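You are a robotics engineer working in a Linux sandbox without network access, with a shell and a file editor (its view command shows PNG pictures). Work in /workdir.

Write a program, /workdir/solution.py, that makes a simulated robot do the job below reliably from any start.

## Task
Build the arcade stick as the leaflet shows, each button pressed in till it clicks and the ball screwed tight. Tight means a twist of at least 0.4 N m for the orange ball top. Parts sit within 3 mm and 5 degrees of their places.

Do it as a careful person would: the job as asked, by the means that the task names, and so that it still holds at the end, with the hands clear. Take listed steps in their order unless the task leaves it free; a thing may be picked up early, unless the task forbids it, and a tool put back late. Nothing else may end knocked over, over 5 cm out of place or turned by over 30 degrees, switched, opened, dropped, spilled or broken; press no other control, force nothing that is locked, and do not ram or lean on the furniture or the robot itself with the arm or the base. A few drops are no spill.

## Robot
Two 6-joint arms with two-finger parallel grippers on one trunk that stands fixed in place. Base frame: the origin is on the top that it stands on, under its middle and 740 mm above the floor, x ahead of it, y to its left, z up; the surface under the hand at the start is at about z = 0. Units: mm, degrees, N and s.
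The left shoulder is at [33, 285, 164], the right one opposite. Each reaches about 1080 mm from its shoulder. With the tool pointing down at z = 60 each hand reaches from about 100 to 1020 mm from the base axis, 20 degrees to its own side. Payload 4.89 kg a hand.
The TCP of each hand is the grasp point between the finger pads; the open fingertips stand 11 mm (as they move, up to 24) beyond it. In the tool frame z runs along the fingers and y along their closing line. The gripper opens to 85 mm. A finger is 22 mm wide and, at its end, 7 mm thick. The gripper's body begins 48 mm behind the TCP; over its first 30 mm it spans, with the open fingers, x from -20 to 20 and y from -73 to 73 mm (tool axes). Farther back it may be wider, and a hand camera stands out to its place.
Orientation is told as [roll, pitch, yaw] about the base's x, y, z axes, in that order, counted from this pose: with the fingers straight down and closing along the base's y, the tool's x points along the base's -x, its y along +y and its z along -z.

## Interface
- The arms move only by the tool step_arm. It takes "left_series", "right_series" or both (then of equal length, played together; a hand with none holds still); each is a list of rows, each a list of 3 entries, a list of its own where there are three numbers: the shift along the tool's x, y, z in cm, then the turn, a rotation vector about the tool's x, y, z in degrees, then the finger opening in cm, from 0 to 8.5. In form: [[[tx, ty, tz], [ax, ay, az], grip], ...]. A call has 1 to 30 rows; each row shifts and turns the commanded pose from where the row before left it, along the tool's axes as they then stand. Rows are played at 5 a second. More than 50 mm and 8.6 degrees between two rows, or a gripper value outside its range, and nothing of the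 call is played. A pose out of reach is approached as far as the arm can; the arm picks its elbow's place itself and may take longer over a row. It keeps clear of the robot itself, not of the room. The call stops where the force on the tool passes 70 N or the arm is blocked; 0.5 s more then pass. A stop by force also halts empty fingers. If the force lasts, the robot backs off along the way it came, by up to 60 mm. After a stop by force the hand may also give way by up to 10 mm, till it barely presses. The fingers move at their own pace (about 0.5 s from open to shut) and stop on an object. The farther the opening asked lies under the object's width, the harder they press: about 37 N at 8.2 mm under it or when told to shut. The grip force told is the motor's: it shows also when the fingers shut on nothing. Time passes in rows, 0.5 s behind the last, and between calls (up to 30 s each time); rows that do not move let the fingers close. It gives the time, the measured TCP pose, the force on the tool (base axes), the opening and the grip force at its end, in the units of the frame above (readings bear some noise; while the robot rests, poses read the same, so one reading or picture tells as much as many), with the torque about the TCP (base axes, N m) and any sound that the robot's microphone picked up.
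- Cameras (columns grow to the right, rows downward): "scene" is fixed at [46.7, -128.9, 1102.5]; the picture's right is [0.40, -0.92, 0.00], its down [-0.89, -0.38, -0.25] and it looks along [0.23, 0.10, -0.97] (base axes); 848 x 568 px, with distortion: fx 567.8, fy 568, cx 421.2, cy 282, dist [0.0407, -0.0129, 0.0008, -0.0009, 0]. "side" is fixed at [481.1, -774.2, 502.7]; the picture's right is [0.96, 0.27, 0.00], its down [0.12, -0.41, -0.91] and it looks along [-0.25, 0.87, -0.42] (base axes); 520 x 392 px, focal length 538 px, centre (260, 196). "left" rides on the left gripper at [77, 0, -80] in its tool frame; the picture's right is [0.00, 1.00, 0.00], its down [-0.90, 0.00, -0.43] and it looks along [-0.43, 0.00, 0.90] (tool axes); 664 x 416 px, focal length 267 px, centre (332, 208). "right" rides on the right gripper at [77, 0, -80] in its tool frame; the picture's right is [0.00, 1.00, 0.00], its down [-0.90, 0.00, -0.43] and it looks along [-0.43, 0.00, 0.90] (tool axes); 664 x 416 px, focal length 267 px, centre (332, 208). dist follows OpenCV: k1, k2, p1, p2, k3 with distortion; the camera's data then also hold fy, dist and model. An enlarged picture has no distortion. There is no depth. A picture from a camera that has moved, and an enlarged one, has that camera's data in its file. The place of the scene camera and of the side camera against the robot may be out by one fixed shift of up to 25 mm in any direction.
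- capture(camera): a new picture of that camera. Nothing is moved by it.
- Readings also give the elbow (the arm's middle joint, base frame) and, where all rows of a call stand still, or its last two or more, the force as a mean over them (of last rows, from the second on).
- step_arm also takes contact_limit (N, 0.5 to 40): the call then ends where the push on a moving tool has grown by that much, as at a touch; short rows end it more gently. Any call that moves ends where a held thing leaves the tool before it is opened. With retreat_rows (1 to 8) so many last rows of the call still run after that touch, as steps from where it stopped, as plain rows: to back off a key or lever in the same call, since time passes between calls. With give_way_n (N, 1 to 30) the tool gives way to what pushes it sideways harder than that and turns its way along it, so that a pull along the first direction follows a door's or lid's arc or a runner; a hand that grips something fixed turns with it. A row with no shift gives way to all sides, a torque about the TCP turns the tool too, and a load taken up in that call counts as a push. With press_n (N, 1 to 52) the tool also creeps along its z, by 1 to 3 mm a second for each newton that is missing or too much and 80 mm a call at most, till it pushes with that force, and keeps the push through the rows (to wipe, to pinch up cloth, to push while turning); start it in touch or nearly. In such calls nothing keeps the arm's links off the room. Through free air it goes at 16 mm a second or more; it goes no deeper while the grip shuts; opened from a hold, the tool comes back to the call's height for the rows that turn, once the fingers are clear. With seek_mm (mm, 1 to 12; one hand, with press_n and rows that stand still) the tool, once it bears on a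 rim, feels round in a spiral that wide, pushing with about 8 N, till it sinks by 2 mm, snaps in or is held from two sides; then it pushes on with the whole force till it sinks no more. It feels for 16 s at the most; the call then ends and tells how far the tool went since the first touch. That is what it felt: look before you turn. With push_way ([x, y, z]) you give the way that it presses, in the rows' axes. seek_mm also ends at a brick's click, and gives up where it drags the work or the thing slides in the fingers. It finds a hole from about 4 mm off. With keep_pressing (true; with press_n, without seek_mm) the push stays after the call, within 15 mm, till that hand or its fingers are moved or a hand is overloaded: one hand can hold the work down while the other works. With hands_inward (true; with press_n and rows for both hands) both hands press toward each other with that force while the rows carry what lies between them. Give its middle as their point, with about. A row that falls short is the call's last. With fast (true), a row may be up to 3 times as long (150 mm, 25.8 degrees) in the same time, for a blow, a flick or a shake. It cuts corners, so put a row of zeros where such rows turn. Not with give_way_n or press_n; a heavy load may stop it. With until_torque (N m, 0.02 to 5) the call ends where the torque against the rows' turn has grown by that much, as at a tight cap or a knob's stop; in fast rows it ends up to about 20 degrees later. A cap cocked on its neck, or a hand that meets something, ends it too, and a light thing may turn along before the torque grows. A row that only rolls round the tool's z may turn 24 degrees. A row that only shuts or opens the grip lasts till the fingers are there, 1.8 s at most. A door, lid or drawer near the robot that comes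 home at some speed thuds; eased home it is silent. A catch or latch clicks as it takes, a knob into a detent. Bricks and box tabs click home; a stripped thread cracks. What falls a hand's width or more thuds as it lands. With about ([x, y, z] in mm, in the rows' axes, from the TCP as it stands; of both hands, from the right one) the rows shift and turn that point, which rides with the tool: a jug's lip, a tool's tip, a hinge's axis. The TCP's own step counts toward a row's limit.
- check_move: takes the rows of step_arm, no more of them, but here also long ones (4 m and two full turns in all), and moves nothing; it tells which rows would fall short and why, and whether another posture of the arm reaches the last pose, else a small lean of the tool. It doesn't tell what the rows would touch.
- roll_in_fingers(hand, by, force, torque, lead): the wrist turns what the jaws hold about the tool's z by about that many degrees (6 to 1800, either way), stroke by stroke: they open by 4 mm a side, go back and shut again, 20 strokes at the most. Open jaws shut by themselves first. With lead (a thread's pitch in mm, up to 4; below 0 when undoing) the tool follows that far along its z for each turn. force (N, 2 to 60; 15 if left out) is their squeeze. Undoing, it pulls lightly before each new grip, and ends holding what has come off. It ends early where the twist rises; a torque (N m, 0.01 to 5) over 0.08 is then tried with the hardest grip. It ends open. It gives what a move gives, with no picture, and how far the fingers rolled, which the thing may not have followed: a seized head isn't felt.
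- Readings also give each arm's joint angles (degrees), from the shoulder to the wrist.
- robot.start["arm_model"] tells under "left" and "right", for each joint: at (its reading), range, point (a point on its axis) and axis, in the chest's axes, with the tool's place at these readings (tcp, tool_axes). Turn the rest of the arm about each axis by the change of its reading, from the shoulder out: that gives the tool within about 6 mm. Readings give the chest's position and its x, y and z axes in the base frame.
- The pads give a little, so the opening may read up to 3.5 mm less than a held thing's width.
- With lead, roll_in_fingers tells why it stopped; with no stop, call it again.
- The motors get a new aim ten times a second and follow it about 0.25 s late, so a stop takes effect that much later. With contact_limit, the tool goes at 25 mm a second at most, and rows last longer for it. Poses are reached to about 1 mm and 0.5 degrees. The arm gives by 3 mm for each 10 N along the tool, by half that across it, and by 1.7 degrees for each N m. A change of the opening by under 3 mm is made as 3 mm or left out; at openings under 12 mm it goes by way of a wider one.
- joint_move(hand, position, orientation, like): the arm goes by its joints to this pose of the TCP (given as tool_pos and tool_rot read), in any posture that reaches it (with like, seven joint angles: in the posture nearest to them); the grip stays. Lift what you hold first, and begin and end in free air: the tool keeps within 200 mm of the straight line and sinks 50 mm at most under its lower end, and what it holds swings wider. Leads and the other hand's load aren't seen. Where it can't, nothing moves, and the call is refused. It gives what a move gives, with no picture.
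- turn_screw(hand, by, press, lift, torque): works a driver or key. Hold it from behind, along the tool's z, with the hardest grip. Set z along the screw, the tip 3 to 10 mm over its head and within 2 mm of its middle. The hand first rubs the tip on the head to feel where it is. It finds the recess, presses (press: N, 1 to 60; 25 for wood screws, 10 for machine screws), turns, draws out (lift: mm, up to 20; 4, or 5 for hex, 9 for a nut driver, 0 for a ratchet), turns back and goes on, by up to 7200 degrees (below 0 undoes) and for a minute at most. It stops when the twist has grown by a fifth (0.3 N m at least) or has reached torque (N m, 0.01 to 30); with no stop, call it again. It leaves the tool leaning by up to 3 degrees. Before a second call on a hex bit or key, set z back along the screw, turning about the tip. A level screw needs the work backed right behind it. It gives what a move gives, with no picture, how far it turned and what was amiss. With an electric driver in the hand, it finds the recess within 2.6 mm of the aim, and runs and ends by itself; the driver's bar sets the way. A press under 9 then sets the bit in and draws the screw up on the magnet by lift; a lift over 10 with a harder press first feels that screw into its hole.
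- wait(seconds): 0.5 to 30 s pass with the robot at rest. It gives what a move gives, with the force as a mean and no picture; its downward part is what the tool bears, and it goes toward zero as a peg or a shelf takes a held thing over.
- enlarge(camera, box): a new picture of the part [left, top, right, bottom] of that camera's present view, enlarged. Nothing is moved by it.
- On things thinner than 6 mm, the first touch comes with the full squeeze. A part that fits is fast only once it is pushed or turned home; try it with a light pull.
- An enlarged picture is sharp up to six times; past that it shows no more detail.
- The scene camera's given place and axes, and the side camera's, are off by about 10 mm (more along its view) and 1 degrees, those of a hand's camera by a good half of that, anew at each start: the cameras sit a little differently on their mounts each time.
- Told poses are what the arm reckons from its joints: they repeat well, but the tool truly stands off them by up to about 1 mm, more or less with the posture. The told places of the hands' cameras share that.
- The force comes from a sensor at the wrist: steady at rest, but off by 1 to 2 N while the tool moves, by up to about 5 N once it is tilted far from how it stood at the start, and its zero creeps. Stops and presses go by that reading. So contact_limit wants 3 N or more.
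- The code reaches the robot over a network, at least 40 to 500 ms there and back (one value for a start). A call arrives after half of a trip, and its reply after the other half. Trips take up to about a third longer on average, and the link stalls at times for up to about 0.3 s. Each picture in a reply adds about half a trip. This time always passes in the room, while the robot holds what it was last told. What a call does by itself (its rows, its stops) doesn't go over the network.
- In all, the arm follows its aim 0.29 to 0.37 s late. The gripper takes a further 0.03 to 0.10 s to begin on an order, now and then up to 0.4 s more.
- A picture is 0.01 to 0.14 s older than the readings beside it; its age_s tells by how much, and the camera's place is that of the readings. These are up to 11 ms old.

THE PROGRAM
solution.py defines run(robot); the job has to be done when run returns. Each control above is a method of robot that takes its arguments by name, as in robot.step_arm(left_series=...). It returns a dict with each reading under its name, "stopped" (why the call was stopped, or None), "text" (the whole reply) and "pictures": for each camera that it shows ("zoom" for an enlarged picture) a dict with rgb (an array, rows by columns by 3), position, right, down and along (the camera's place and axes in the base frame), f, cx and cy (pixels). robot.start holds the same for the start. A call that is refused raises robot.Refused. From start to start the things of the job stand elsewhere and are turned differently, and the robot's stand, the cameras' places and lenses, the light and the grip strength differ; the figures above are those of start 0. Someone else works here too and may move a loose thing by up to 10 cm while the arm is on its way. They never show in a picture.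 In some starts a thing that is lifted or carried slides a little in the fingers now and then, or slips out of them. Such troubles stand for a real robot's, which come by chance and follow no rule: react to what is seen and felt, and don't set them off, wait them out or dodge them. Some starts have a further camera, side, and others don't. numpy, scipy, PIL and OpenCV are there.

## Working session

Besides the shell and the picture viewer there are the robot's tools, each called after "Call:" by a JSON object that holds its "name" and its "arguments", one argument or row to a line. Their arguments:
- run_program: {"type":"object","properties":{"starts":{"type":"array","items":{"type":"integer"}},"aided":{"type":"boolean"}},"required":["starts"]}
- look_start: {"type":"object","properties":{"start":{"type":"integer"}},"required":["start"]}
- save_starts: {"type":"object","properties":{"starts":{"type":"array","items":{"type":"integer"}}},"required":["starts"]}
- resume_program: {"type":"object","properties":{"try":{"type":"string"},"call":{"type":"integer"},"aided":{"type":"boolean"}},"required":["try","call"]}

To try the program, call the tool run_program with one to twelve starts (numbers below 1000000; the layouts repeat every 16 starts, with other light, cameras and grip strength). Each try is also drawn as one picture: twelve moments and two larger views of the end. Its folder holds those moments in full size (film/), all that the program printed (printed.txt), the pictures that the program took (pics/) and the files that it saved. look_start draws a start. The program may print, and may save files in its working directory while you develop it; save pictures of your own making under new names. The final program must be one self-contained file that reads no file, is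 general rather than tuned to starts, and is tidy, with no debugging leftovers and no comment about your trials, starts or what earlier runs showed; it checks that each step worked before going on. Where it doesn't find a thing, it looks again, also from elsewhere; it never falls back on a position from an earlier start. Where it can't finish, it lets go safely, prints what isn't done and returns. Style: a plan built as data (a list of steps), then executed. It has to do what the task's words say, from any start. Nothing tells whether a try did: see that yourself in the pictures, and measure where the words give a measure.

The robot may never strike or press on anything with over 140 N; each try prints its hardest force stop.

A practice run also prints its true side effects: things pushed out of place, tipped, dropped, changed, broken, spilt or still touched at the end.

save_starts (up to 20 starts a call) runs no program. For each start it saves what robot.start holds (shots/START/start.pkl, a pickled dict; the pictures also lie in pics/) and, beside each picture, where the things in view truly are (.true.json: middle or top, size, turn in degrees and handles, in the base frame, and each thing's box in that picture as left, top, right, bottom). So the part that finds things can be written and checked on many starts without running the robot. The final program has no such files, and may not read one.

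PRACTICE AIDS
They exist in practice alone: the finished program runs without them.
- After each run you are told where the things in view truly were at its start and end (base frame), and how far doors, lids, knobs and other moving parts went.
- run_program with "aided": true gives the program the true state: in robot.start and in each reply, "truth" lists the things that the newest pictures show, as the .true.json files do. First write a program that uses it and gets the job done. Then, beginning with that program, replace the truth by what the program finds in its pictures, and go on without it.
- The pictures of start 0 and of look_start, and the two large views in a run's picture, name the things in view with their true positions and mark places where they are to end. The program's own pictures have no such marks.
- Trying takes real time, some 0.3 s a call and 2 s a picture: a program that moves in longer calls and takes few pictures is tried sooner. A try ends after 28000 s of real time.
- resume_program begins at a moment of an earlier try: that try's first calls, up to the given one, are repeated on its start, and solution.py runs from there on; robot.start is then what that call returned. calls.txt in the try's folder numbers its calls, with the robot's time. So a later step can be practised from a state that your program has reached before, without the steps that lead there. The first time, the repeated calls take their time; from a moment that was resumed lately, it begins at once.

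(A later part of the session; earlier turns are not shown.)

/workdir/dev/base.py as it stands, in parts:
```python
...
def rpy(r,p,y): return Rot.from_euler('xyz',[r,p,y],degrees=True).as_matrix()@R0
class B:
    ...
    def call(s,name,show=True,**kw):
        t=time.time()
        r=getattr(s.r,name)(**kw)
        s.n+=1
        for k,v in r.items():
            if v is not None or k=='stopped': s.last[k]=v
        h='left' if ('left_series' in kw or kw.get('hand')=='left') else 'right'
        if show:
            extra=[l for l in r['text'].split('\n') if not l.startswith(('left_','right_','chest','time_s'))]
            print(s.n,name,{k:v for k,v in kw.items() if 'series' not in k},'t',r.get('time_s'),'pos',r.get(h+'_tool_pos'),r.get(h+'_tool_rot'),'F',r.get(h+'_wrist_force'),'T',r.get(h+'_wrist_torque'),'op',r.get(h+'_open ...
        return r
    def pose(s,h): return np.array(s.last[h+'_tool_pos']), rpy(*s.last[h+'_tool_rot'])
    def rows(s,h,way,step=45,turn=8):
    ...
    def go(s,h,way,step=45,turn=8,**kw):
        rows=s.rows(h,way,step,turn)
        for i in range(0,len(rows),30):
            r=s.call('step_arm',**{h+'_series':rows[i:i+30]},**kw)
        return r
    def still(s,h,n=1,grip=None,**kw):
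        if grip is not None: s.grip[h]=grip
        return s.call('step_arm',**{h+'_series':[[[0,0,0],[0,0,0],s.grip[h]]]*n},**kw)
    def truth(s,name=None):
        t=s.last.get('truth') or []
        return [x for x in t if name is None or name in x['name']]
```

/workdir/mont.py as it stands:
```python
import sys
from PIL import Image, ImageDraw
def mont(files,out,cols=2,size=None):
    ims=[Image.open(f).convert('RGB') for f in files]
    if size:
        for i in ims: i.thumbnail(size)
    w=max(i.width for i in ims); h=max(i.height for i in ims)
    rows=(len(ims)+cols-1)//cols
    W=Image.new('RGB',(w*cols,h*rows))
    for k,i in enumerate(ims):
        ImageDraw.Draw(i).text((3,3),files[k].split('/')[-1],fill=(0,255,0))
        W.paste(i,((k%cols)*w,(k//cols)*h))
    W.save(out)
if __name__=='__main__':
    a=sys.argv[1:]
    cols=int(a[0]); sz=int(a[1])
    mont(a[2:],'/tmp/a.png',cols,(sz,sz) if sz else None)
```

View /tmp/a.png

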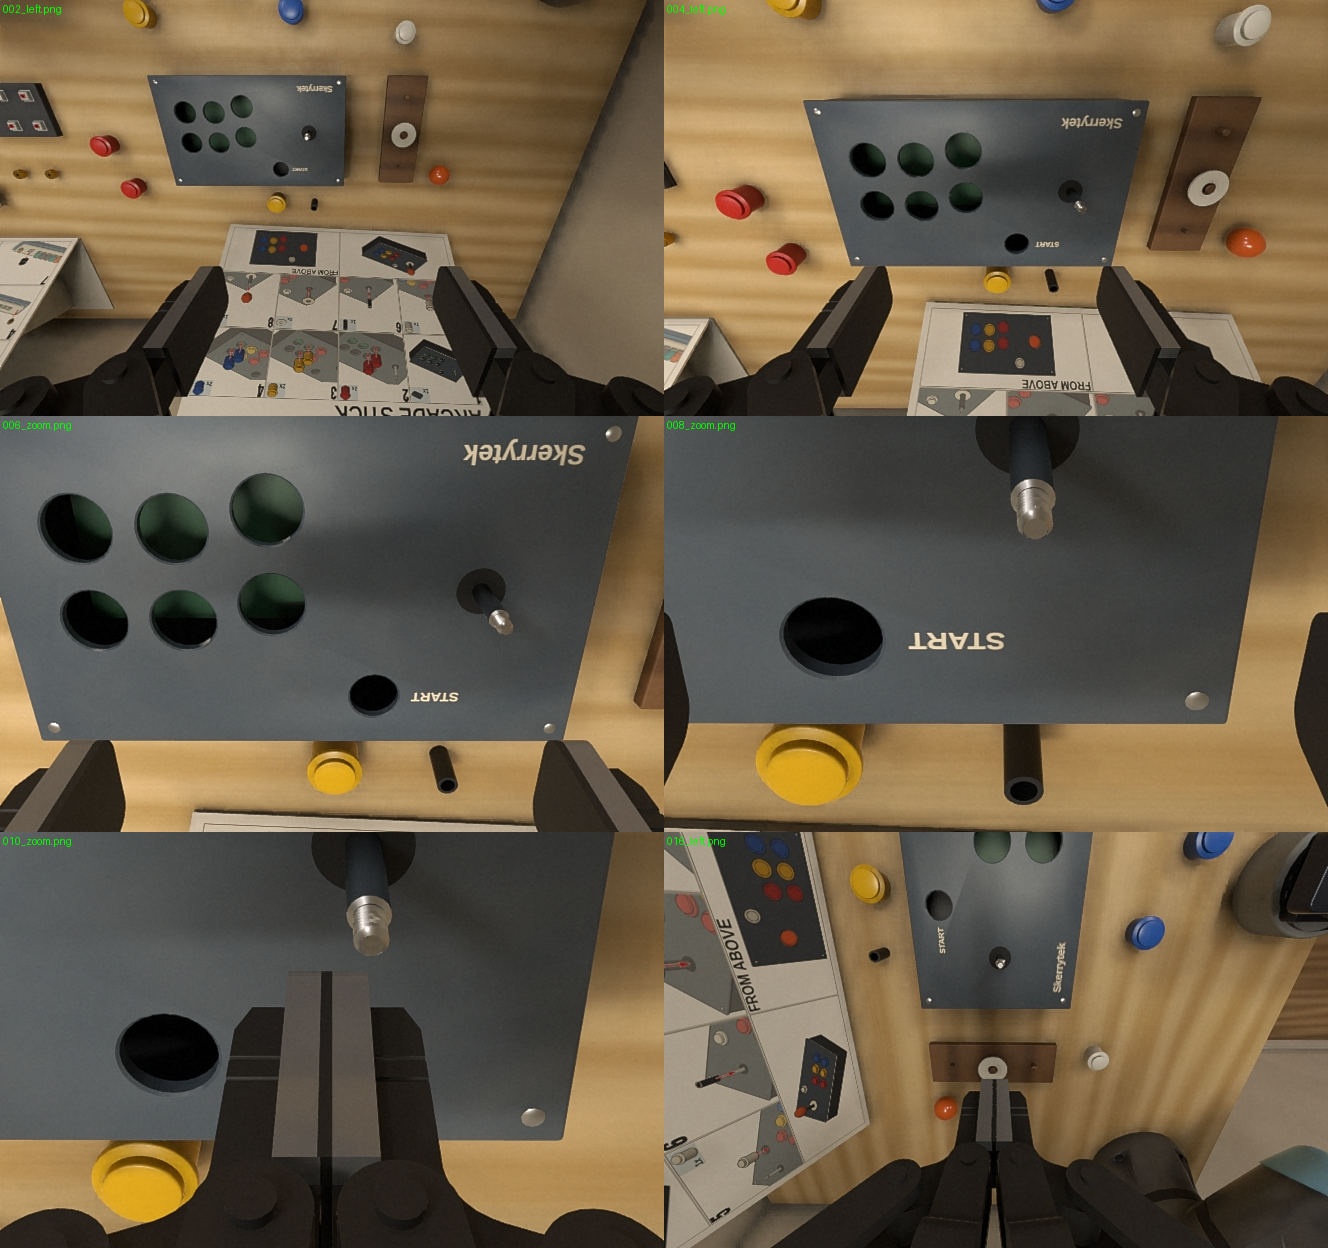

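```bash
cd /workdir; cat > /tmp/r.py <<'E'
import cv2,numpy as np,json
im=cv2.imread('runs/002_start2/pics/006_zoom.png')
# corners approx -> refine by line fits
c=np.array([[73,90],[760,96],[788,470],[48,464]],float)
lab=im.astype(float); g=cv2.GaussianBlur(lab[...,2]-lab[...,0],(0,0),0.8); gray=cv2.GaussianBlur(lab.mean(2),(0,0),.8)
from scipy.ndimage import map_coordinates as mc
lines=[]
for i in range(4):
    a,b=c[i],c[(i+1)%4]; d=(b-a)/np.linalg.norm(b-a); n=np.array([d[1],-d[0]])
    P=[]
    for t in np.linspace(.05,.95,60):
        p=a+t*(b-a); s=np.arange(-5,5.01,.1); q=p+s[:,None]*n
        v=mc(g if i!=2 else -gray,[q[:,1],q[:,0]],order=1); k=np.argmax(np.gradient(v)); P.append(q[k])
    l=cv2.fitLine(np.array(P,np.float32),cv2.DIST_HUBER,0,.01,.01).ravel()
    lines.append(np.cross([l[2],l[3],1],[l[2]+l[0],l[3]+l[1],1]))
C=np.array([np.cross(lines[i-1],lines[i]) for i in range(4)]); C=C[:,:2]/C[:,2:]; print(C)
S=5
dst=np.array([[-135,-80],[135,-80],[135,80],[-135,80]],float)*S+[750,450]
H=cv2.getPerspectiveTransform(C.astype(np.float32),dst.astype(np.float32))
w=cv2.warpPerspective(im,H,(1500,900),flags=cv2.INTER_CUBIC)
for x in range(-130,140,10): cv2.line(w,(750+x*S,0),(750+x*S,900),(0,255,255) if x%50==0 else (90,90,90),1)
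for y in range(-80,90,10): cv2.line(w,(0,450+y*S),(1500,450+y*S),(0,255,255) if y%50==0 else (90,90,90),1)
cv2.imwrite('/tmp/a.png',w)
E
python3 /tmp/r.py
```

```text
[[ 72.10565212  89.50683031]
 [758.77986855  95.29076182]
 [788.42324551 475.06310763]
 [ 45.68124628 468.69357421]]
```

View /tmp/a.png

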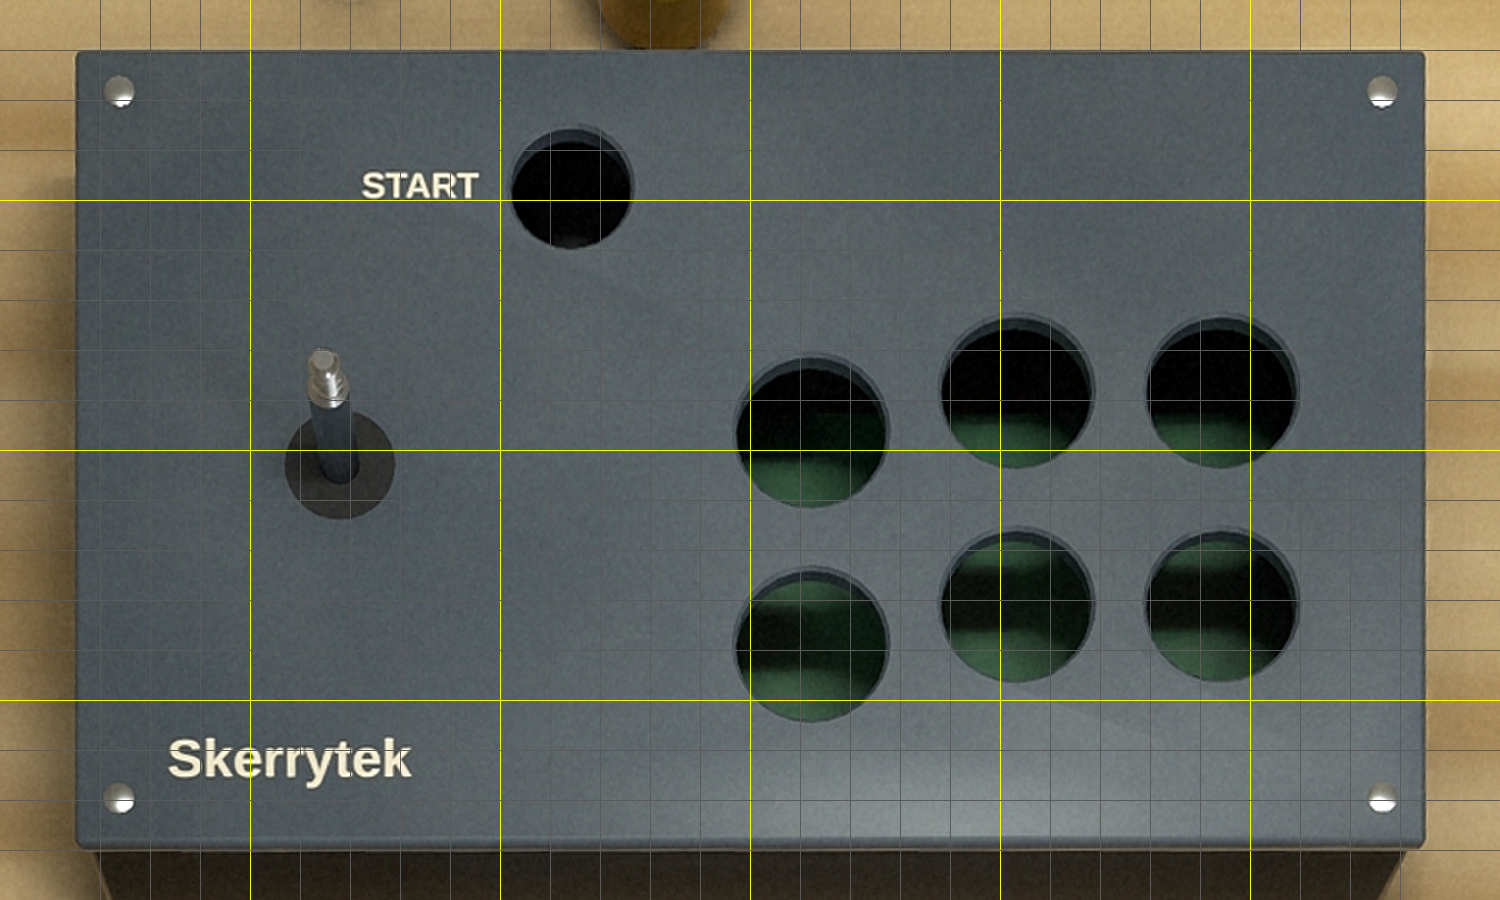

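```bash
cd /workdir; sed -i "s/'chest','time_s'))/'chest','time_s','head','left joints','right joints'))/" dev/base.py
cat > dev/e2.py <<'E'
def run(robot):
    b=B(robot); D=rpy(0,0,0); h='right'
    p,_=b.pose(h)
    b.go(h,[(p+[0,0,40],D),([380,-340,340],D),([250,-220,150],D,0.0),([250,-220,40],D)])
    b.go(h,[([250,-220,15],D)],step=5,contact_limit=4)
    b.call('wait',seconds=0.5)
    b.go(h,[([250,-220,130],D),([350,-100,130],D),([350,-100,90],D)])
    b.go(h,[([350,-100,60],D)],step=5,contact_limit=4)
    b.call('wait',seconds=0.5)
    b.go(h,[([350,-100,130],D),([250,-220,130],D,3.3),([250,-220,40],D)])
    b.go(h,[([250,-220,10],D)],step=5,contact_limit=4)
    b.call('wait',seconds=0.5)
    b.go(h,[([250,-220,100],D),([323,-272,100],D,5.5)])
    b.call('enlarge',camera=h,box=[250,150,414,280])
    b.go(h,[([323,-272,39],D)])
    b.call('enlarge',camera=h,box=[250,190,414,320])
    b.still(h,1,2.6)
    b.call('enlarge',camera=h,box=[250,190,414,320])
    b.go(h,[([323,-272,120],D),([302,-27,120],D),([302,-27,100],D)])
    print(b.truth('red'))
    b.call('enlarge',camera=h,box=[200,150,464,320])
    b.go(h,[([302,-27,60],D)],step=5,contact_limit=4)
    b.call('wait',seconds=0.5)
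    b.call('enlarge',camera=h,box=[200,150,464,320])
    print(b.truth('red'))
E
cat dev/base.py dev/e2.py > solution.py
```

```text
(no output)
```

Call:
{"name": "run_program", "arguments": {
  "starts": [2],
  "aided": true
}}

```text
start 2: the program ran to its end; ended at 34 s after 20 calls; force stops 0; side effects: as case is still touched; as button0 is still touched; picture: runs/004_start2/film.png
truly, at the start (base frame, mm): lever sleeve middle [429.0, 69.0, 15.0], turned -94.0 degrees; dust washer middle [304.0, 214.0, 23.0], turned -90.0 degrees; small white button middle [167.0, 201.0, 15.0], turned 2.0 degrees; orange ball top middle [373.0, 285.0, 17.0], turned 143.0 degrees; red arcade button middle [323.0, -272.0, 15.0], turned 40.0 degrees; red arcade button middle [398.0, -248.0, 15.0], turned -109.0 degrees; yellow arcade button middle [146.0, -159.0, 15.0], turned -79.0 degrees; yellow arcade button middle [425.0, 2.0, 15.0], turned -112.0 degrees; blue arcade button middle [101.0, -35.0, 15.0], turned 179.0 degrees; blue arcade button middle [141.0, 47.0, 15.0], turned -142.0 degrees; arcade stick leaflet middle [583.0, 111.0, 133.0], turned -93.0 degrees; keypad leaflet middle [604.0, -610.0, 133.0], turned -90.0 degrees; switch plate middle [413.0, -610.0, 17.0], turned -90.0 degrees; brass nut middle [375.0, -445.0, 6.0], turned -90.0 degrees; arcade stick case middle [300.0, -15.0, 46.0], turned -90.0 degrees; brass nut middle [375.0, -390.0, 6.0], turned -90.0 degrees
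truly, at the end (base frame, mm): lever sleeve middle [429.0, 69.0, 15.0], turned -94.0 degrees; dust washer middle [304.0, 214.0, 23.0], turned -90.0 degrees; small white button middle [167.0, 201.0, 15.0], turned 2.0 degrees; orange ball top middle [373.0, 285.0, 17.0], turned 143.0 degrees; red arcade button middle [303.0, -27.0, 51.0], turned 40.0 degrees; red arcade button middle [398.0, -248.0, 15.0], turned -109.0 degrees; yellow arcade button middle [146.0, -159.0, 15.0], turned -79.0 degrees; yellow arcade button middle [425.0, 2.0, 15.0], turned -112.0 degrees; blue arcade button middle [101.0, -35.0, 15.0], turned 179.0 degrees; blue arcade button middle [141.0, 47.0, 15.0], turned -142.0 degrees; arcade stick case middle [300.0, -15.0, 46.0], turned -90.0 degrees; arcade stick leaflet middle [583.0, 111.0, 133.0], turned -93.0 degrees; peg board middle [304.0, 214.0, 13.0], turned -90.0 degrees; key switch middle [292.0, -365.0, 13.0], turned -90.0 degrees; key switch middle [248.0, -365.0, 13.0], turned -90.0 degrees; brass nut middle [375.0, -390.0, 6.0], turned -90.0 degrees
1 stop None [] []
11 enlarge {'camera': 'right', 'box': [250, 150, 414, 280]} t None pos None None F None T None op None None stop None ['zoom'] ['3.20 times; it has an f, cx and cy of its own']
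12 step_arm {} t 23.0 pos [323.0, -271.9, 39.9] [0.1, 0.0, 0.0] F [0.1, 0.1, 1.2] T [-0.04, 0.02, 0.01] op 54.7 0.1 stop None [] []
13 enlarge {'camera': 'right', 'box': [250, 190, 414, 320]} t None pos None None F None T None op None None stop None ['zoom'] ['3.20 times; it has an f, cx and cy of its own']
14 step_arm {} t 25.5 pos [322.7, -272.0, 38.9] [-0.4, -0.1, 0.0] F [0.2, 0.2, 0.7] T [-0.03, 0.04, 0.01] op 33.1 30.9 stop None [] []
15 enlarge {'camera': 'right', 'box': [250, 190, 414, 320]} t None pos None None F None T None op None None stop None ['zoom'] ['3.20 times; it has an f, cx and cy of its own']
16 step_arm {} t 28.8 pos [302.4, -27.2, 101.6] [0.2, -0.1, 0.0] F [0.4, 0.5, 0.1] T [-0.08, 0.04, -0.01] op 33.1 30.7 stop None [] []
[{'name': 'red arcade button', 'centre': [303.0, -27.0, 77.0], 'size': [33.0, 33.0, 30.0], 'yaw': 40.0, 'tilt': 0, 'foot_top_z': [62.0, 93.0]}, {'name': 'red arcade button', 'centre': [398.0, -248.0, 15.0], 'size': [33.0, 33.0, 30.0], 'yaw': -109.0, 'tilt': 0, 'foot_top_z': [0.0, 30.0]}]
17 enlarge {'camera': 'right', 'box': [200, 150, 464, 320]} t None pos None None F None T None op None None stop None ['zoom'] ['2.45 times; it has an f, cx and cy of its own']
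18 step_arm {'contact_limit': 4} t 31.7 pos [302.2, -27.0, 75.2] [0.1, -0.1, 0.0] F [0.0, 0.0, 1.6] T [-0.05, -0.03, 0.0] op 33.1 31.0 stop stopped in row 8 (right hand): the force on the tool changed by as much as was asked; the commanded pose now lies on the row's line, as far along as the tool got [] ["stopped in row 8 (right hand): the force on the tool changed by as much as was asked; the commanded pose now lies on the row's line, as far along as the tool got"]
19 wait {'seconds': 0.5} t 33.1 pos [302.2, -27.0, 75.2] [0.1, -0.1, 0.0] F [-0.2, -0.2, 1.0] T [-0.04, -0.02, 0.01] op 33.1 30.4 stop None [] []
20 enlarge {'camera': 'right', 'box': [200, 150, 464, 320]} t None pos None None F None T None op None None stop None ['zoom'] ['2.45 times; it has an f, cx and cy of its own']
[{'name': 'red arcade button', 'centre': [303.0, -27.0, 51.0], 'size': [33.0, 33.0, 30.0], 'yaw': 40.0, 'tilt': 0, 'foot_top_z': [36.0, 67.0]}, {'name': 'red arcade button', 'centre': [398.0, -248.0, 15.0], 'size': [33.0, 33.0, 30.0], 'yaw': -109.0, 'tilt': 0, 'foot_top_z': [0.0, 30.0]}]
```

```bash
cd /workdir; d=$(ls -d runs/* | tail -1); head -19 $d/printed.txt | cut -c1-250; python3 mont.py 3 0 $d/pics/*zoom.png
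```

```text
1 step_arm {} t 4.2 pos [248.7, -220.6, 39.6] [-0.2, 0.2, -0.1] F [-0.6, -0.3, 0.5] T [0.02, -0.1, 0.02] op 0.0 25.8 stop None [] []
2 step_arm {'contact_limit': 4} t 6.2 pos [250.1, -220.2, 23.9] [-0.1, 0.1, -0.1] F [-0.2, 0.0, 1.1] T [-0.02, -0.09, 0.02] op 0.0 26.1 stop stopped in row 5 (right hand): the force on the tool changed by as much as was asked; the commanded pose now 
3 wait {'seconds': 0.5} t 7.5 pos [250.1, -220.2, 24.0] [-0.1, 0.1, -0.1] F [-0.5, -0.2, 0.4] T [0.0, -0.08, 0.02] op 0.0 25.6 stop None [] []
4 step_arm {} t 10.1 pos [349.4, -99.6, 90.1] [0.1, 0.0, 0.4] F [0.4, -0.3, 0.4] T [0.02, 0.07, 0.0] op 0.0 25.5 stop None [] []
5 step_arm {'contact_limit': 4} t 12.0 pos [350.3, -99.8, 75.8] [0.2, -0.1, -0.1] F [-0.3, 0.1, 1.2] T [-0.01, -0.06, 0.01] op 0.0 26.2 stop stopped in row 6 (right hand): the force on the tool changed by as much as was asked; the commanded pose now 
6 wait {'seconds': 0.5} t 13.4 pos [350.2, -99.8, 75.8] [0.2, -0.1, -0.1] F [-0.4, 0.0, 0.7] T [-0.01, -0.06, 0.01] op 0.0 25.9 stop None [] []
7 step_arm {} t 15.9 pos [249.7, -220.5, 40.2] [-0.1, 0.0, 0.0] F [-0.5, 0.9, 0.2] T [-0.16, -0.08, 0.02] op 32.8 0.1 stop None [] []
8 step_arm {'contact_limit': 4} t 18.0 pos [249.7, -220.0, 23.2] [-0.1, -0.1, 0.0] F [0.2, 0.5, 1.9] T [-0.09, 0.0, -0.01] op 32.8 0.0 stop stopped in row 6 (right hand): the force on the tool changed by as much as was asked; the commanded pose now l
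9 wait {'seconds': 0.5} t 19.4 pos [249.7, -220.0, 23.2] [-0.1, -0.1, 0.0] F [-0.1, 0.6, 1.5] T [-0.11, 0.01, -0.01] op 32.8 0.1 stop None [] []
10 step_arm {} t 21.1 pos [323.5, -272.1, 99.7] [0.3, 0.1, 0.0] F [0.0, 0.2, 0.1] T [-0.08, -0.01, 0.0] op 54.7 0.1 stop None [] []
11 enlarge {'camera': 'right', 'box': [250, 150, 414, 280]} t None pos None None F None T None op None None stop None ['zoom'] ['3.20 times; it has an f, cx and cy of its own']
12 step_arm {} t 23.0 pos [323.0, -271.9, 39.9] [0.1, 0.0, 0.0] F [0.1, 0.1, 1.2] T [-0.04, 0.02, 0.01] op 54.7 0.1 stop None [] []
13 enlarge {'camera': 'right', 'box': [250, 190, 414, 320]} t None pos None None F None T None op None None stop None ['zoom'] ['3.20 times; it has an f, cx and cy of its own']
14 step_arm {} t 25.5 pos [322.7, -272.0, 38.9] [-0.4, -0.1, 0.0] F [0.2, 0.2, 0.7] T [-0.03, 0.04, 0.01] op 33.1 30.9 stop None [] []
15 enlarge {'camera': 'right', 'box': [250, 190, 414, 320]} t None pos None None F None T None op None None stop None ['zoom'] ['3.20 times; it has an f, cx and cy of its own']
16 step_arm {} t 28.8 pos [302.4, -27.2, 101.6] [0.2, -0.1, 0.0] F [0.4, 0.5, 0.1] T [-0.08, 0.04, -0.01] op 33.1 30.7 stop None [] []
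[{'name': 'red arcade button', 'centre': [303.0, -27.0, 77.0], 'size': [33.0, 33.0, 30.0], 'yaw': 40.0, 'tilt': 0, 'foot_top_z': [62.0, 93.0]}, {'name': 'red arcade button', 'centre': [398.0, -248.0, 15.0], 'size': [33.0, 33.0, 30.0], 'yaw': -109.0, 
17 enlarge {'camera': 'right', 'box': [200, 150, 464, 320]} t None pos None None F None T None op None None stop None ['zoom'] ['2.45 times; it has an f, cx and cy of its own']
18 step_arm {'contact_limit': 4} t 31.7 pos [302.2, -27.0, 75.2] [0.1, -0.1, 0.0] F [0.0, 0.0, 1.6] T [-0.05, -0.03, 0.0] op 33.1 31.0 stop stopped in row 8 (right hand): the force on the tool changed by as much as was asked; the commanded pose now l
```

View /tmp/a.png

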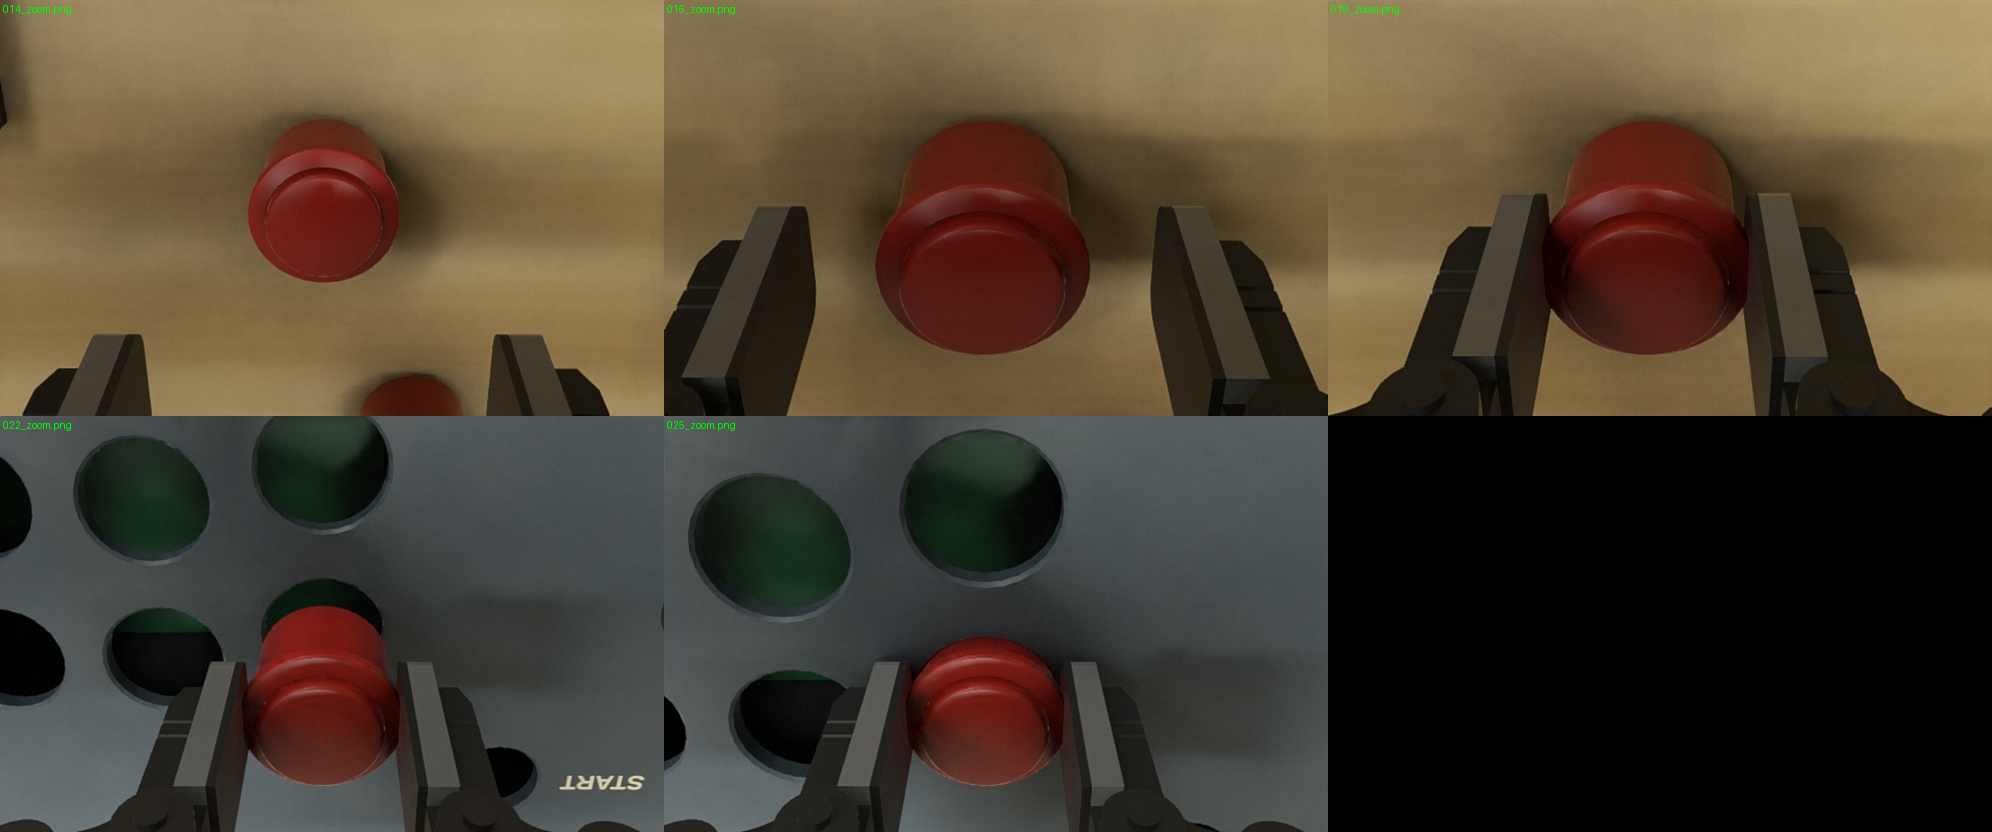

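```bash
cd /workdir; python3 - <<'E'
s=open('dev/base.py').read()
a=s.index("            extra=[");b=s.index("        return r\n    def pose")
s=s[:a]+'''            extra=[l[:400] for l in r['text'].split('\\n') if not l.startswith(('left_','right_','chest','time_s','head','left joints','right joints'))]
            extra=['LIMIT' if 'changed by as much' in l else l for l in extra]
            if r.get('time_s') is not None: print(s.n,name[:4],*[f'{k}={v}' for k,v in kw.items() if 'series' not in k and k!='hand'],'t',r.get('time_s'),r.get(h+'_tool_pos'),r.get(h+'_tool_rot'),'F',r.get(h+'_wrist_force'),'T',r.get(h+'_wrist_torque'),'op',r.get(h+'_opening'),r.get(h+'_finger_force'),*extra,flush=True)
'''+s[b:]
s+='''    def tr(s,name):
        print('   ',[(x['centre'],x['yaw'],x['tilt']) for x in s.truth(name)])
def pad(): print('.\\n'*1000,end='')
'''
open('dev/base.py','w').write(s)
E
cat > dev/e3.py <<'E'
def run(robot):
    b=B(robot); D=rpy(0,0,0); h='right'; b.grip[h]=2.6
    b.call('wait',seconds=0.5)
    b.go(h,[([302.4,-27,76.5],D)])
    b.still(h,1,4.0)
    b.call('enlarge',camera=h,box=[200,150,464,320]); b.tr('red')
    b.go(h,[([302.4,-27,105],D),([302.4,-27,105],D,0.0)])
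    b.go(h,[([302.4,-27,70],D)],step=5,contact_limit=3)
    z=b.pose(h)[0][2]
    for i in range(12):
        r=b.go(h,[(b.pose(h)[0]*[1,1,0]+[0,0,b.pose(h)[0][2]-1.2],D)])
        if r[h+'_wrist_force'][2]>35: break
    b.go(h,[([302.4,-27,130],D)])
    b.call('enlarge',camera=h,box=[200,150,464,320]); b.tr('red')
    b.go(h,[([380,-340,340],D)])
    h='left'
    p,_=b.pose(h)
    b.go(h,[(p+[0,0,40],D),([429,69,250],D,3.0),([429,69,90],D)])
    b.call('enlarge',camera=h,box=[250,150,414,280])
    b.go(h,[([429,69,42],D)])
    b.still(h,1,0.8)
    b.call('enlarge',camera=h,box=[280,220,384,300])
    b.go(h,[([429,69,145],D),([296,67,145],D)])
    b.call('enlarge',camera=h,box=[280,200,384,300]); b.tr('sleeve')
    b.go(h,[([296,67,85],D)],step=5,contact_limit=3)
    b.call('enlarge',camera=h,box=[280,200,384,300]); b.tr('sleeve')
    pad()
E
cat dev/base.py dev/e3.py > solution.py
cat > pr.sh <<'E'
d=$(ls -d /workdir/runs/* | tail -${1:-1} | head -1); echo $d; grep -v '^\.$' $d/printed.txt | cut -c1-${2:-420}
E
chmod +x pr.sh
```

```text
(no output)
```

Call:
{"name": "resume_program", "arguments": {
  "try": "004_start2",
  "call": 20,
  "aided": true
}}

```text
start 2: the program ran to its end; ended at 73 s after 30 calls; force stops 0; side effects: as sleeve is still touched; picture: runs/005_start2/film.png
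truly, at the start (base frame, mm): lever sleeve middle [429.0, 69.0, 15.0], turned -94.0 degrees; dust washer middle [304.0, 214.0, 23.0], turned -90.0 degrees; small white button middle [167.0, 201.0, 15.0], turned 2.0 degrees; orange ball top middle [373.0, 285.0, 17.0], turned 143.0 degrees; red arcade button middle [323.0, -272.0, 15.0], turned 40.0 degrees; red arcade button middle [398.0, -248.0, 15.0], turned -109.0 degrees; yellow arcade button middle [146.0, -159.0, 15.0], turned -79.0 degrees; yellow arcade button middle [425.0, 2.0, 15.0], turned -112.0 degrees; blue arcade button middle [101.0, -35.0, 15.0], turned 179.0 degrees; blue arcade button middle [141.0, 47.0, 15.0], turned -142.0 degrees; arcade stick leaflet middle [583.0, 111.0, 133.0], turned -93.0 degrees; keypad leaflet middle [604.0, -610.0, 133.0], turned -90.0 degrees; switch plate middle [413.0, -610.0, 17.0], turned -90.0 degrees; brass nut middle [375.0, -445.0, 6.0], turned -90.0 degrees; arcade stick case middle [300.0, -15.0, 46.0], turned -90.0 degrees; brass nut middle [375.0, -390.0, 6.0], turned -90.0 degrees
truly, at the end (base frame, mm): lever sleeve middle [297.0, 67.0, 96.0], turned -95.0 degrees; dust washer middle [304.0, 214.0, 23.0], turned -90.0 degrees; small white button middle [167.0, 201.0, 15.0], turned 2.0 degrees; orange ball top middle [373.0, 285.0, 17.0], turned 143.0 degrees; red arcade button middle [303.0, -27.0, 45.0], turned 38.0 degrees; red arcade button middle [398.0, -248.0, 15.0], turned -109.0 degrees; yellow arcade button middle [146.0, -159.0, 15.0], turned -79.0 degrees; yellow arcade button middle [425.0, 2.0, 15.0], turned -112.0 degrees; blue arcade button middle [101.0, -35.0, 15.0], turned 179.0 degrees; blue arcade button middle [141.0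, 47.0, 15.0], turned -142.0 degrees; arcade stick case middle [300.0, -15.0, 46.0], turned -90.0 degrees; peg board middle [304.0, 214.0, 13.0], turned -90.0 degrees; arcade stick leaflet middle [583.0, 111.0, 133.0], turned -93.0 degrees; brass nut middle [375.0, -390.0, 6.0], turned -90.0 degrees; key switch middle [292.0, -365.0, 13.0], turned -90.0 degrees; key switch middle [292.0, -405.0, 13.0], turned -90.0 degrees
.0, 41.4] [0.0, 0.0, 0.0] F [-0.3, 0.1, 0.1] T [-0.02, -0.05, 0.0] op 30.1 0.0
25 step t 66.8 [429.1, 69.0, 41.6] [-0.1, -0.1, 0.0] F [-0.3, 0.0, 0.7] T [-0.01, -0.05, 0.0] op 12.4 17.9
27 step t 69.7 [296.2, 67.1, 145.8] [-0.1, 0.0, 0.0] F [0.2, 0.0, 0.4] T [0.01, 0.02, -0.01] op 12.4 18.6
    [([297.0, 67.0, 119.0], -94.0, 0)]
29 step contact_limit=3 t 72.5 [296.5, 67.0, 122.6] [-0.1, -0.1, 0.0] F [-0.2, 0.2, 0.2] T [-0.03, -0.04, 0.01] op 12.4 18.3 LIMIT
    [([297.0, 67.0, 96.0], -95.0, 1)]
.
.
.
.
.
.
.
.
.
.
.
.
.
.
.
.
.
.
.
.
.
.
.
.
.
.
.
.
.
.
.
.
.
.
.
.
.
.
.
.
.
.
.
.
.
.
.
.
.
.
.
.
.
.
.
.
.
.
.
.
.
.
.
.
.
.
.
.
.
.
.
.
.
.
.
.
.
.
.
.
.
.
.
.
.
.
.
.
.
.
.
.
.
.
.
.
.
.
.
.
.
.
.
.
.
.
.
.
.
.
.
.
.
.
.
.
.
.
.
.
.
.
.
.
.
.
.
.
.
.
.
.
.
.
.
.
.
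.
.
.
.
.
.
.
.
.
.
.
.
.
.
.
.
.
.
.
.
.
.
.
.
.
.
.
.
.
.
.
.
.
.
.
.
.
.
.
.
.
.
.
.
.
.
.
.
.
.
.
.
.
.
.
.
.
.
.
.
.
.
.
.
.
.
.
.
.
.
.
.
.
.
.
.
.
.
.
.
.
.
.
.
.
.
.
.
.
.
.
.
.
.
.
.
.
.
.
.
.
.
.
.
.
.
.
.
.
.
.
.
.
.
.
.
.
.
.
.
.
.
.
.
.
.
.
.
.
.
.
.
.
.
.
.
.
.
.
.
.
.
.
.
.
.
.
.
.
.
.
.
.
.
.
.
.
.
.
.
.
.
.
.
.
.
.
.
.
.
.
.
.
.
.
.
.
.
.
.
.
.
.
.
.
.
.
.
.
.
.
.
.
.
.
.
.
.
.
.
.
.
.
.
.
.
.
.
.
.
.
.
.
.
.
.
.
.
.
.
.
.
.
.
.
.
.
.
.
.
.
.
.
.
.
.
.
.
.
.
.
.
.
.
.
.
.
.
.
.
.
.
.
.
.
.
.
.
.
.
.
.
.
.
.
.
.
.
.
.
.
.
.
.
.
.
.
.
.
.
.
.
.
.
.
.
.
.
.
.
.
.
.
.
.
.
.
.
.
.
.
.
.
.
.
.
.
.
.
.
.
.
.
.
.
.
.
.
.
.
.
.
.
.
.
.
.
.
.
.
.
.
.
.
.
.
.
.
.
.
.
.
.
.
.
.
.
.
.
.
.
.
.
.
.
.
.
.
.
.
.
.
.
.
.
.
.
.
.
.
.
.
.
.
.
.
.
.
.
.
.
.
.
.
.
.
.
.
.
.
.
.
.
.
.
.
.
.
.
.
.
.
.
.
.
.
.
.
.
.
.
.
.
.
.
.
.
.
.
.
.
.
.
.
.
.
.
.
.
.
.
.
.
.
.
.
.
.
.
.
.
.
.
.
.
.
.
.
.
.
.
.
.
.
.
.
.
.
.
.
.
.
.
.
.
.
.
.
.
.
.
.
.
.
.
.
.
.
.
.
.
.
.
.
.
.
.
.
.
.
.
.
.
.
.
.
.
.
.
.
.
.
.
.
.
.
.
.
.
.
.
.
.
.
.
.
.
.
.
.
.
.
.
.
.
.
.
.
.
.
.
.
.
.
.
.
.
.
.
.
.
.
.
.
.
.
.
.
.
.
.
.
.
.
.
.
.
.
.
.
.
.
.
.
.
.
.
.
.
.
.
.
.
.
.
.
.
.
.
.
.
.
.
.
.
.
.
.
.
.
.
.
.
.
.
.
.
.
.
.
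.
.
.
.
.
.
.
.
.
.
.
.
.
.
.
.
.
.
.
.
.
.
.
.
.
.
.
.
.
.
.
.
.
.
.
.
.
.
.
.
.
.
.
.
.
.
.
.
.
.
.
.
.
.
.
.
.
.
.
.
.
.
.
.
.
.
.
.
.
.
.
.
.
.
.
.
.
.
.
.
.
.
.
.
.
.
.
.
.
.
.
.
.
.
.
.
.
.
.
.
.
.
.
.
.
.
.
.
.
.
.
.
.
.
.
.
.
.
.
.
.
.
.
.
.
.
.
.
.
.
.
.
.
.
.
.
.
.
.
.
.
.
.
.
.
.
.
.
.
.
.
.
.
.
.
.
.
.
.
.
.
.
.
.
.
.
.
.
.
.
.
.
.
.
.
.
.
.
.
.
.
.
.
.
.
.
.
.
.
.
.
.
.
.
.
.
.
.
.
.
.
.
.
.
.
.
.
.
.
.
.
.
.
.
.
.
.
.
.
.
.
.
.
.
.
.
.
.
.
.
.
.
.
.
.
.
.
.
.
.
.
.
.
.
.
.
.
.
.
.
.
.
.
.
.
.
.
.
.
.
.
.
.
```

```bash
cd /workdir; ./pr.sh; d=$(ls -d runs/* | tail -1); python3 mont.py 3 0 $d/pics/*zoom.png
```

```text
/workdir/runs/005_start2
1 wait seconds=0.5 t 35.0 [302.1, -27.2, 75.4] [0.1, -0.1, 0.0] F [-0.1, 0.1, 0.8] T [-0.08, 0.02, 0.01] op 33.1 31.1
2 step t 36.1 [302.2, -27.1, 76.2] [0.1, -0.1, 0.0] F [0.0, -0.3, 0.3] T [0.04, -0.02, 0.0] op 33.1 30.8
3 step t 37.5 [302.2, -27.1, 76.2] [0.1, -0.1, 0.0] F [-0.2, -0.2, 0.5] T [0.03, -0.02, 0.0] op 40.3 0.1
    [([303.0, -27.0, 46.0], 38.0, 0), ([398.0, -248.0, 15.0], -109.0, 0)]
5 step t 40.0 [302.3, -26.8, 105.2] [-0.1, 0.2, 0.0] F [-0.1, -0.3, -0.2] T [0.03, -0.01, -0.01] op 0.0 22.0
6 step contact_limit=3 t 42.2 [302.6, -26.7, 84.4] [-0.2, 0.2, 0.0] F [-0.1, -0.2, -0.1] T [0.03, -0.03, 0.0] op 0.0 21.4 heard: snap LIMIT
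7 step t 43.3 [302.7, -26.7, 83.9] [-0.1, 0.2, 0.0] F [-0.5, -0.6, 1.4] T [0.06, -0.06, 0.01] op 0.0 22.3
8 step t 44.5 [302.4, -26.8, 83.9] [0.4, -0.3, 0.0] F [-0.6, -0.9, 3.7] T [0.01, 0.03, 0.0] op 0.0 22.2
9 step t 45.6 [302.5, -26.6, 83.9] [-0.1, -0.2, 0.1] F [-1.1, -0.9, 7.4] T [0.01, 0.01, 0.0] op 0.0 22.2
10 step t 46.8 [302.7, -26.6, 83.9] [-0.1, 0.2, 0.0] F [-2.5, -2.5, 11.1] T [0.0, -0.07, 0.0] op 0.0 21.9
11 step t 48.0 [302.7, -26.6, 83.8] [-0.1, 0.2, 0.1] F [-3.2, -3.0, 13.7] T [-0.04, -0.04, 0.01] op 0.0 22.0
12 step t 49.1 [302.5, -26.7, 83.8] [0.3, -0.2, -0.3] F [-3.4, -3.4, 16.2] T [-0.12, 0.06, -0.01] op 0.0 21.3
13 step t 50.2 [302.5, -26.4, 83.8] [-0.2, -0.1, 0.1] F [-4.5, -3.0, 18.8] T [-0.06, 0.11, -0.07] op 0.0 21.8
14 step t 51.4 [302.6, -26.4, 83.8] [-0.1, -0.1, 0.2] F [-5.0, -4.6, 23.7] T [-0.1, 0.1, -0.04] op 0.0 21.7
15 step t 52.6 [302.8, -26.4, 83.8] [0.2, 0.1, -0.2] F [-5.1, -1.9, 26.6] T [-0.09, 0.15, -0.02] op 0.0 22.0
16 step t 53.7 [302.9, -26.4, 83.8] [0.3, 0.1, -0.2] F [-5.7, -2.1, 29.0] T [-0.14, 0.19, -0.01] op 0.0 22.5
17 step t 54.9 [302.9, -26.3, 83.7] [0.0, 0.1, 0.3] F [-5.9, -2.8, 30.9] T [-0.1, 0.24, -0.05] op 0.0 21.8
18 step t 56.0 [302.9, -26.3, 83.7] [-0.3, 0.0, -0.1] F [-6.7, -3.2, 34.1] T [-0.15, 0.21, -0.01] op 0.0 21.4
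19 step t 57.4 [302.1, -27.4, 116.3] [-0.1, 0.0, -0.1] F [0.2, -0.2, -0.4] T [-0.02, 0.02, 0.01] op 0.0 21.6
    [([303.0, -27.0, 45.0], 38.0, 0), ([398.0, -248.0, 15.0], -109.0, 0)]
21 step t 60.6 [380.0, -340.1, 339.7] [0.1, 0.0, -0.1] F [-0.3, 0.2, -0.6] T [-0.05, -0.03, 0.0] op 0.0 22.0
22 step t 63.4 [428.6, 68.9, 89.9] [0.0, 0.0, 0.0] F [0.5, 0.4, 0.1] T [-0.07, 0.06, 0.0] op 30.1 0.0
24 step t 65.3 [429.1, 69.0, 41.4] [0.0, 0.0, 0.0] F [-0.3, 0.1, 0.1] T [-0.02, -0.05, 0.0] op 30.1 0.0
25 step t 66.8 [429.1, 69.0, 41.6] [-0.1, -0.1, 0.0] F [-0.3, 0.0, 0.7] T [-0.01, -0.05, 0.0] op 12.4 17.9
27 step t 69.7 [296.2, 67.1, 145.8] [-0.1, 0.0, 0.0] F [0.2, 0.0, 0.4] T [0.01, 0.02, -0.01] op 12.4 18.6
    [([297.0, 67.0, 119.0], -94.0, 0)]
29 step contact_limit=3 t 72.5 [296.5, 67.0, 122.6] [-0.1, -0.1, 0.0] F [-0.2, 0.2, 0.2] T [-0.03, -0.04, 0.01] op 12.4 18.3 LIMIT
    [([297.0, 67.0, 96.0], -95.0, 1)]
```

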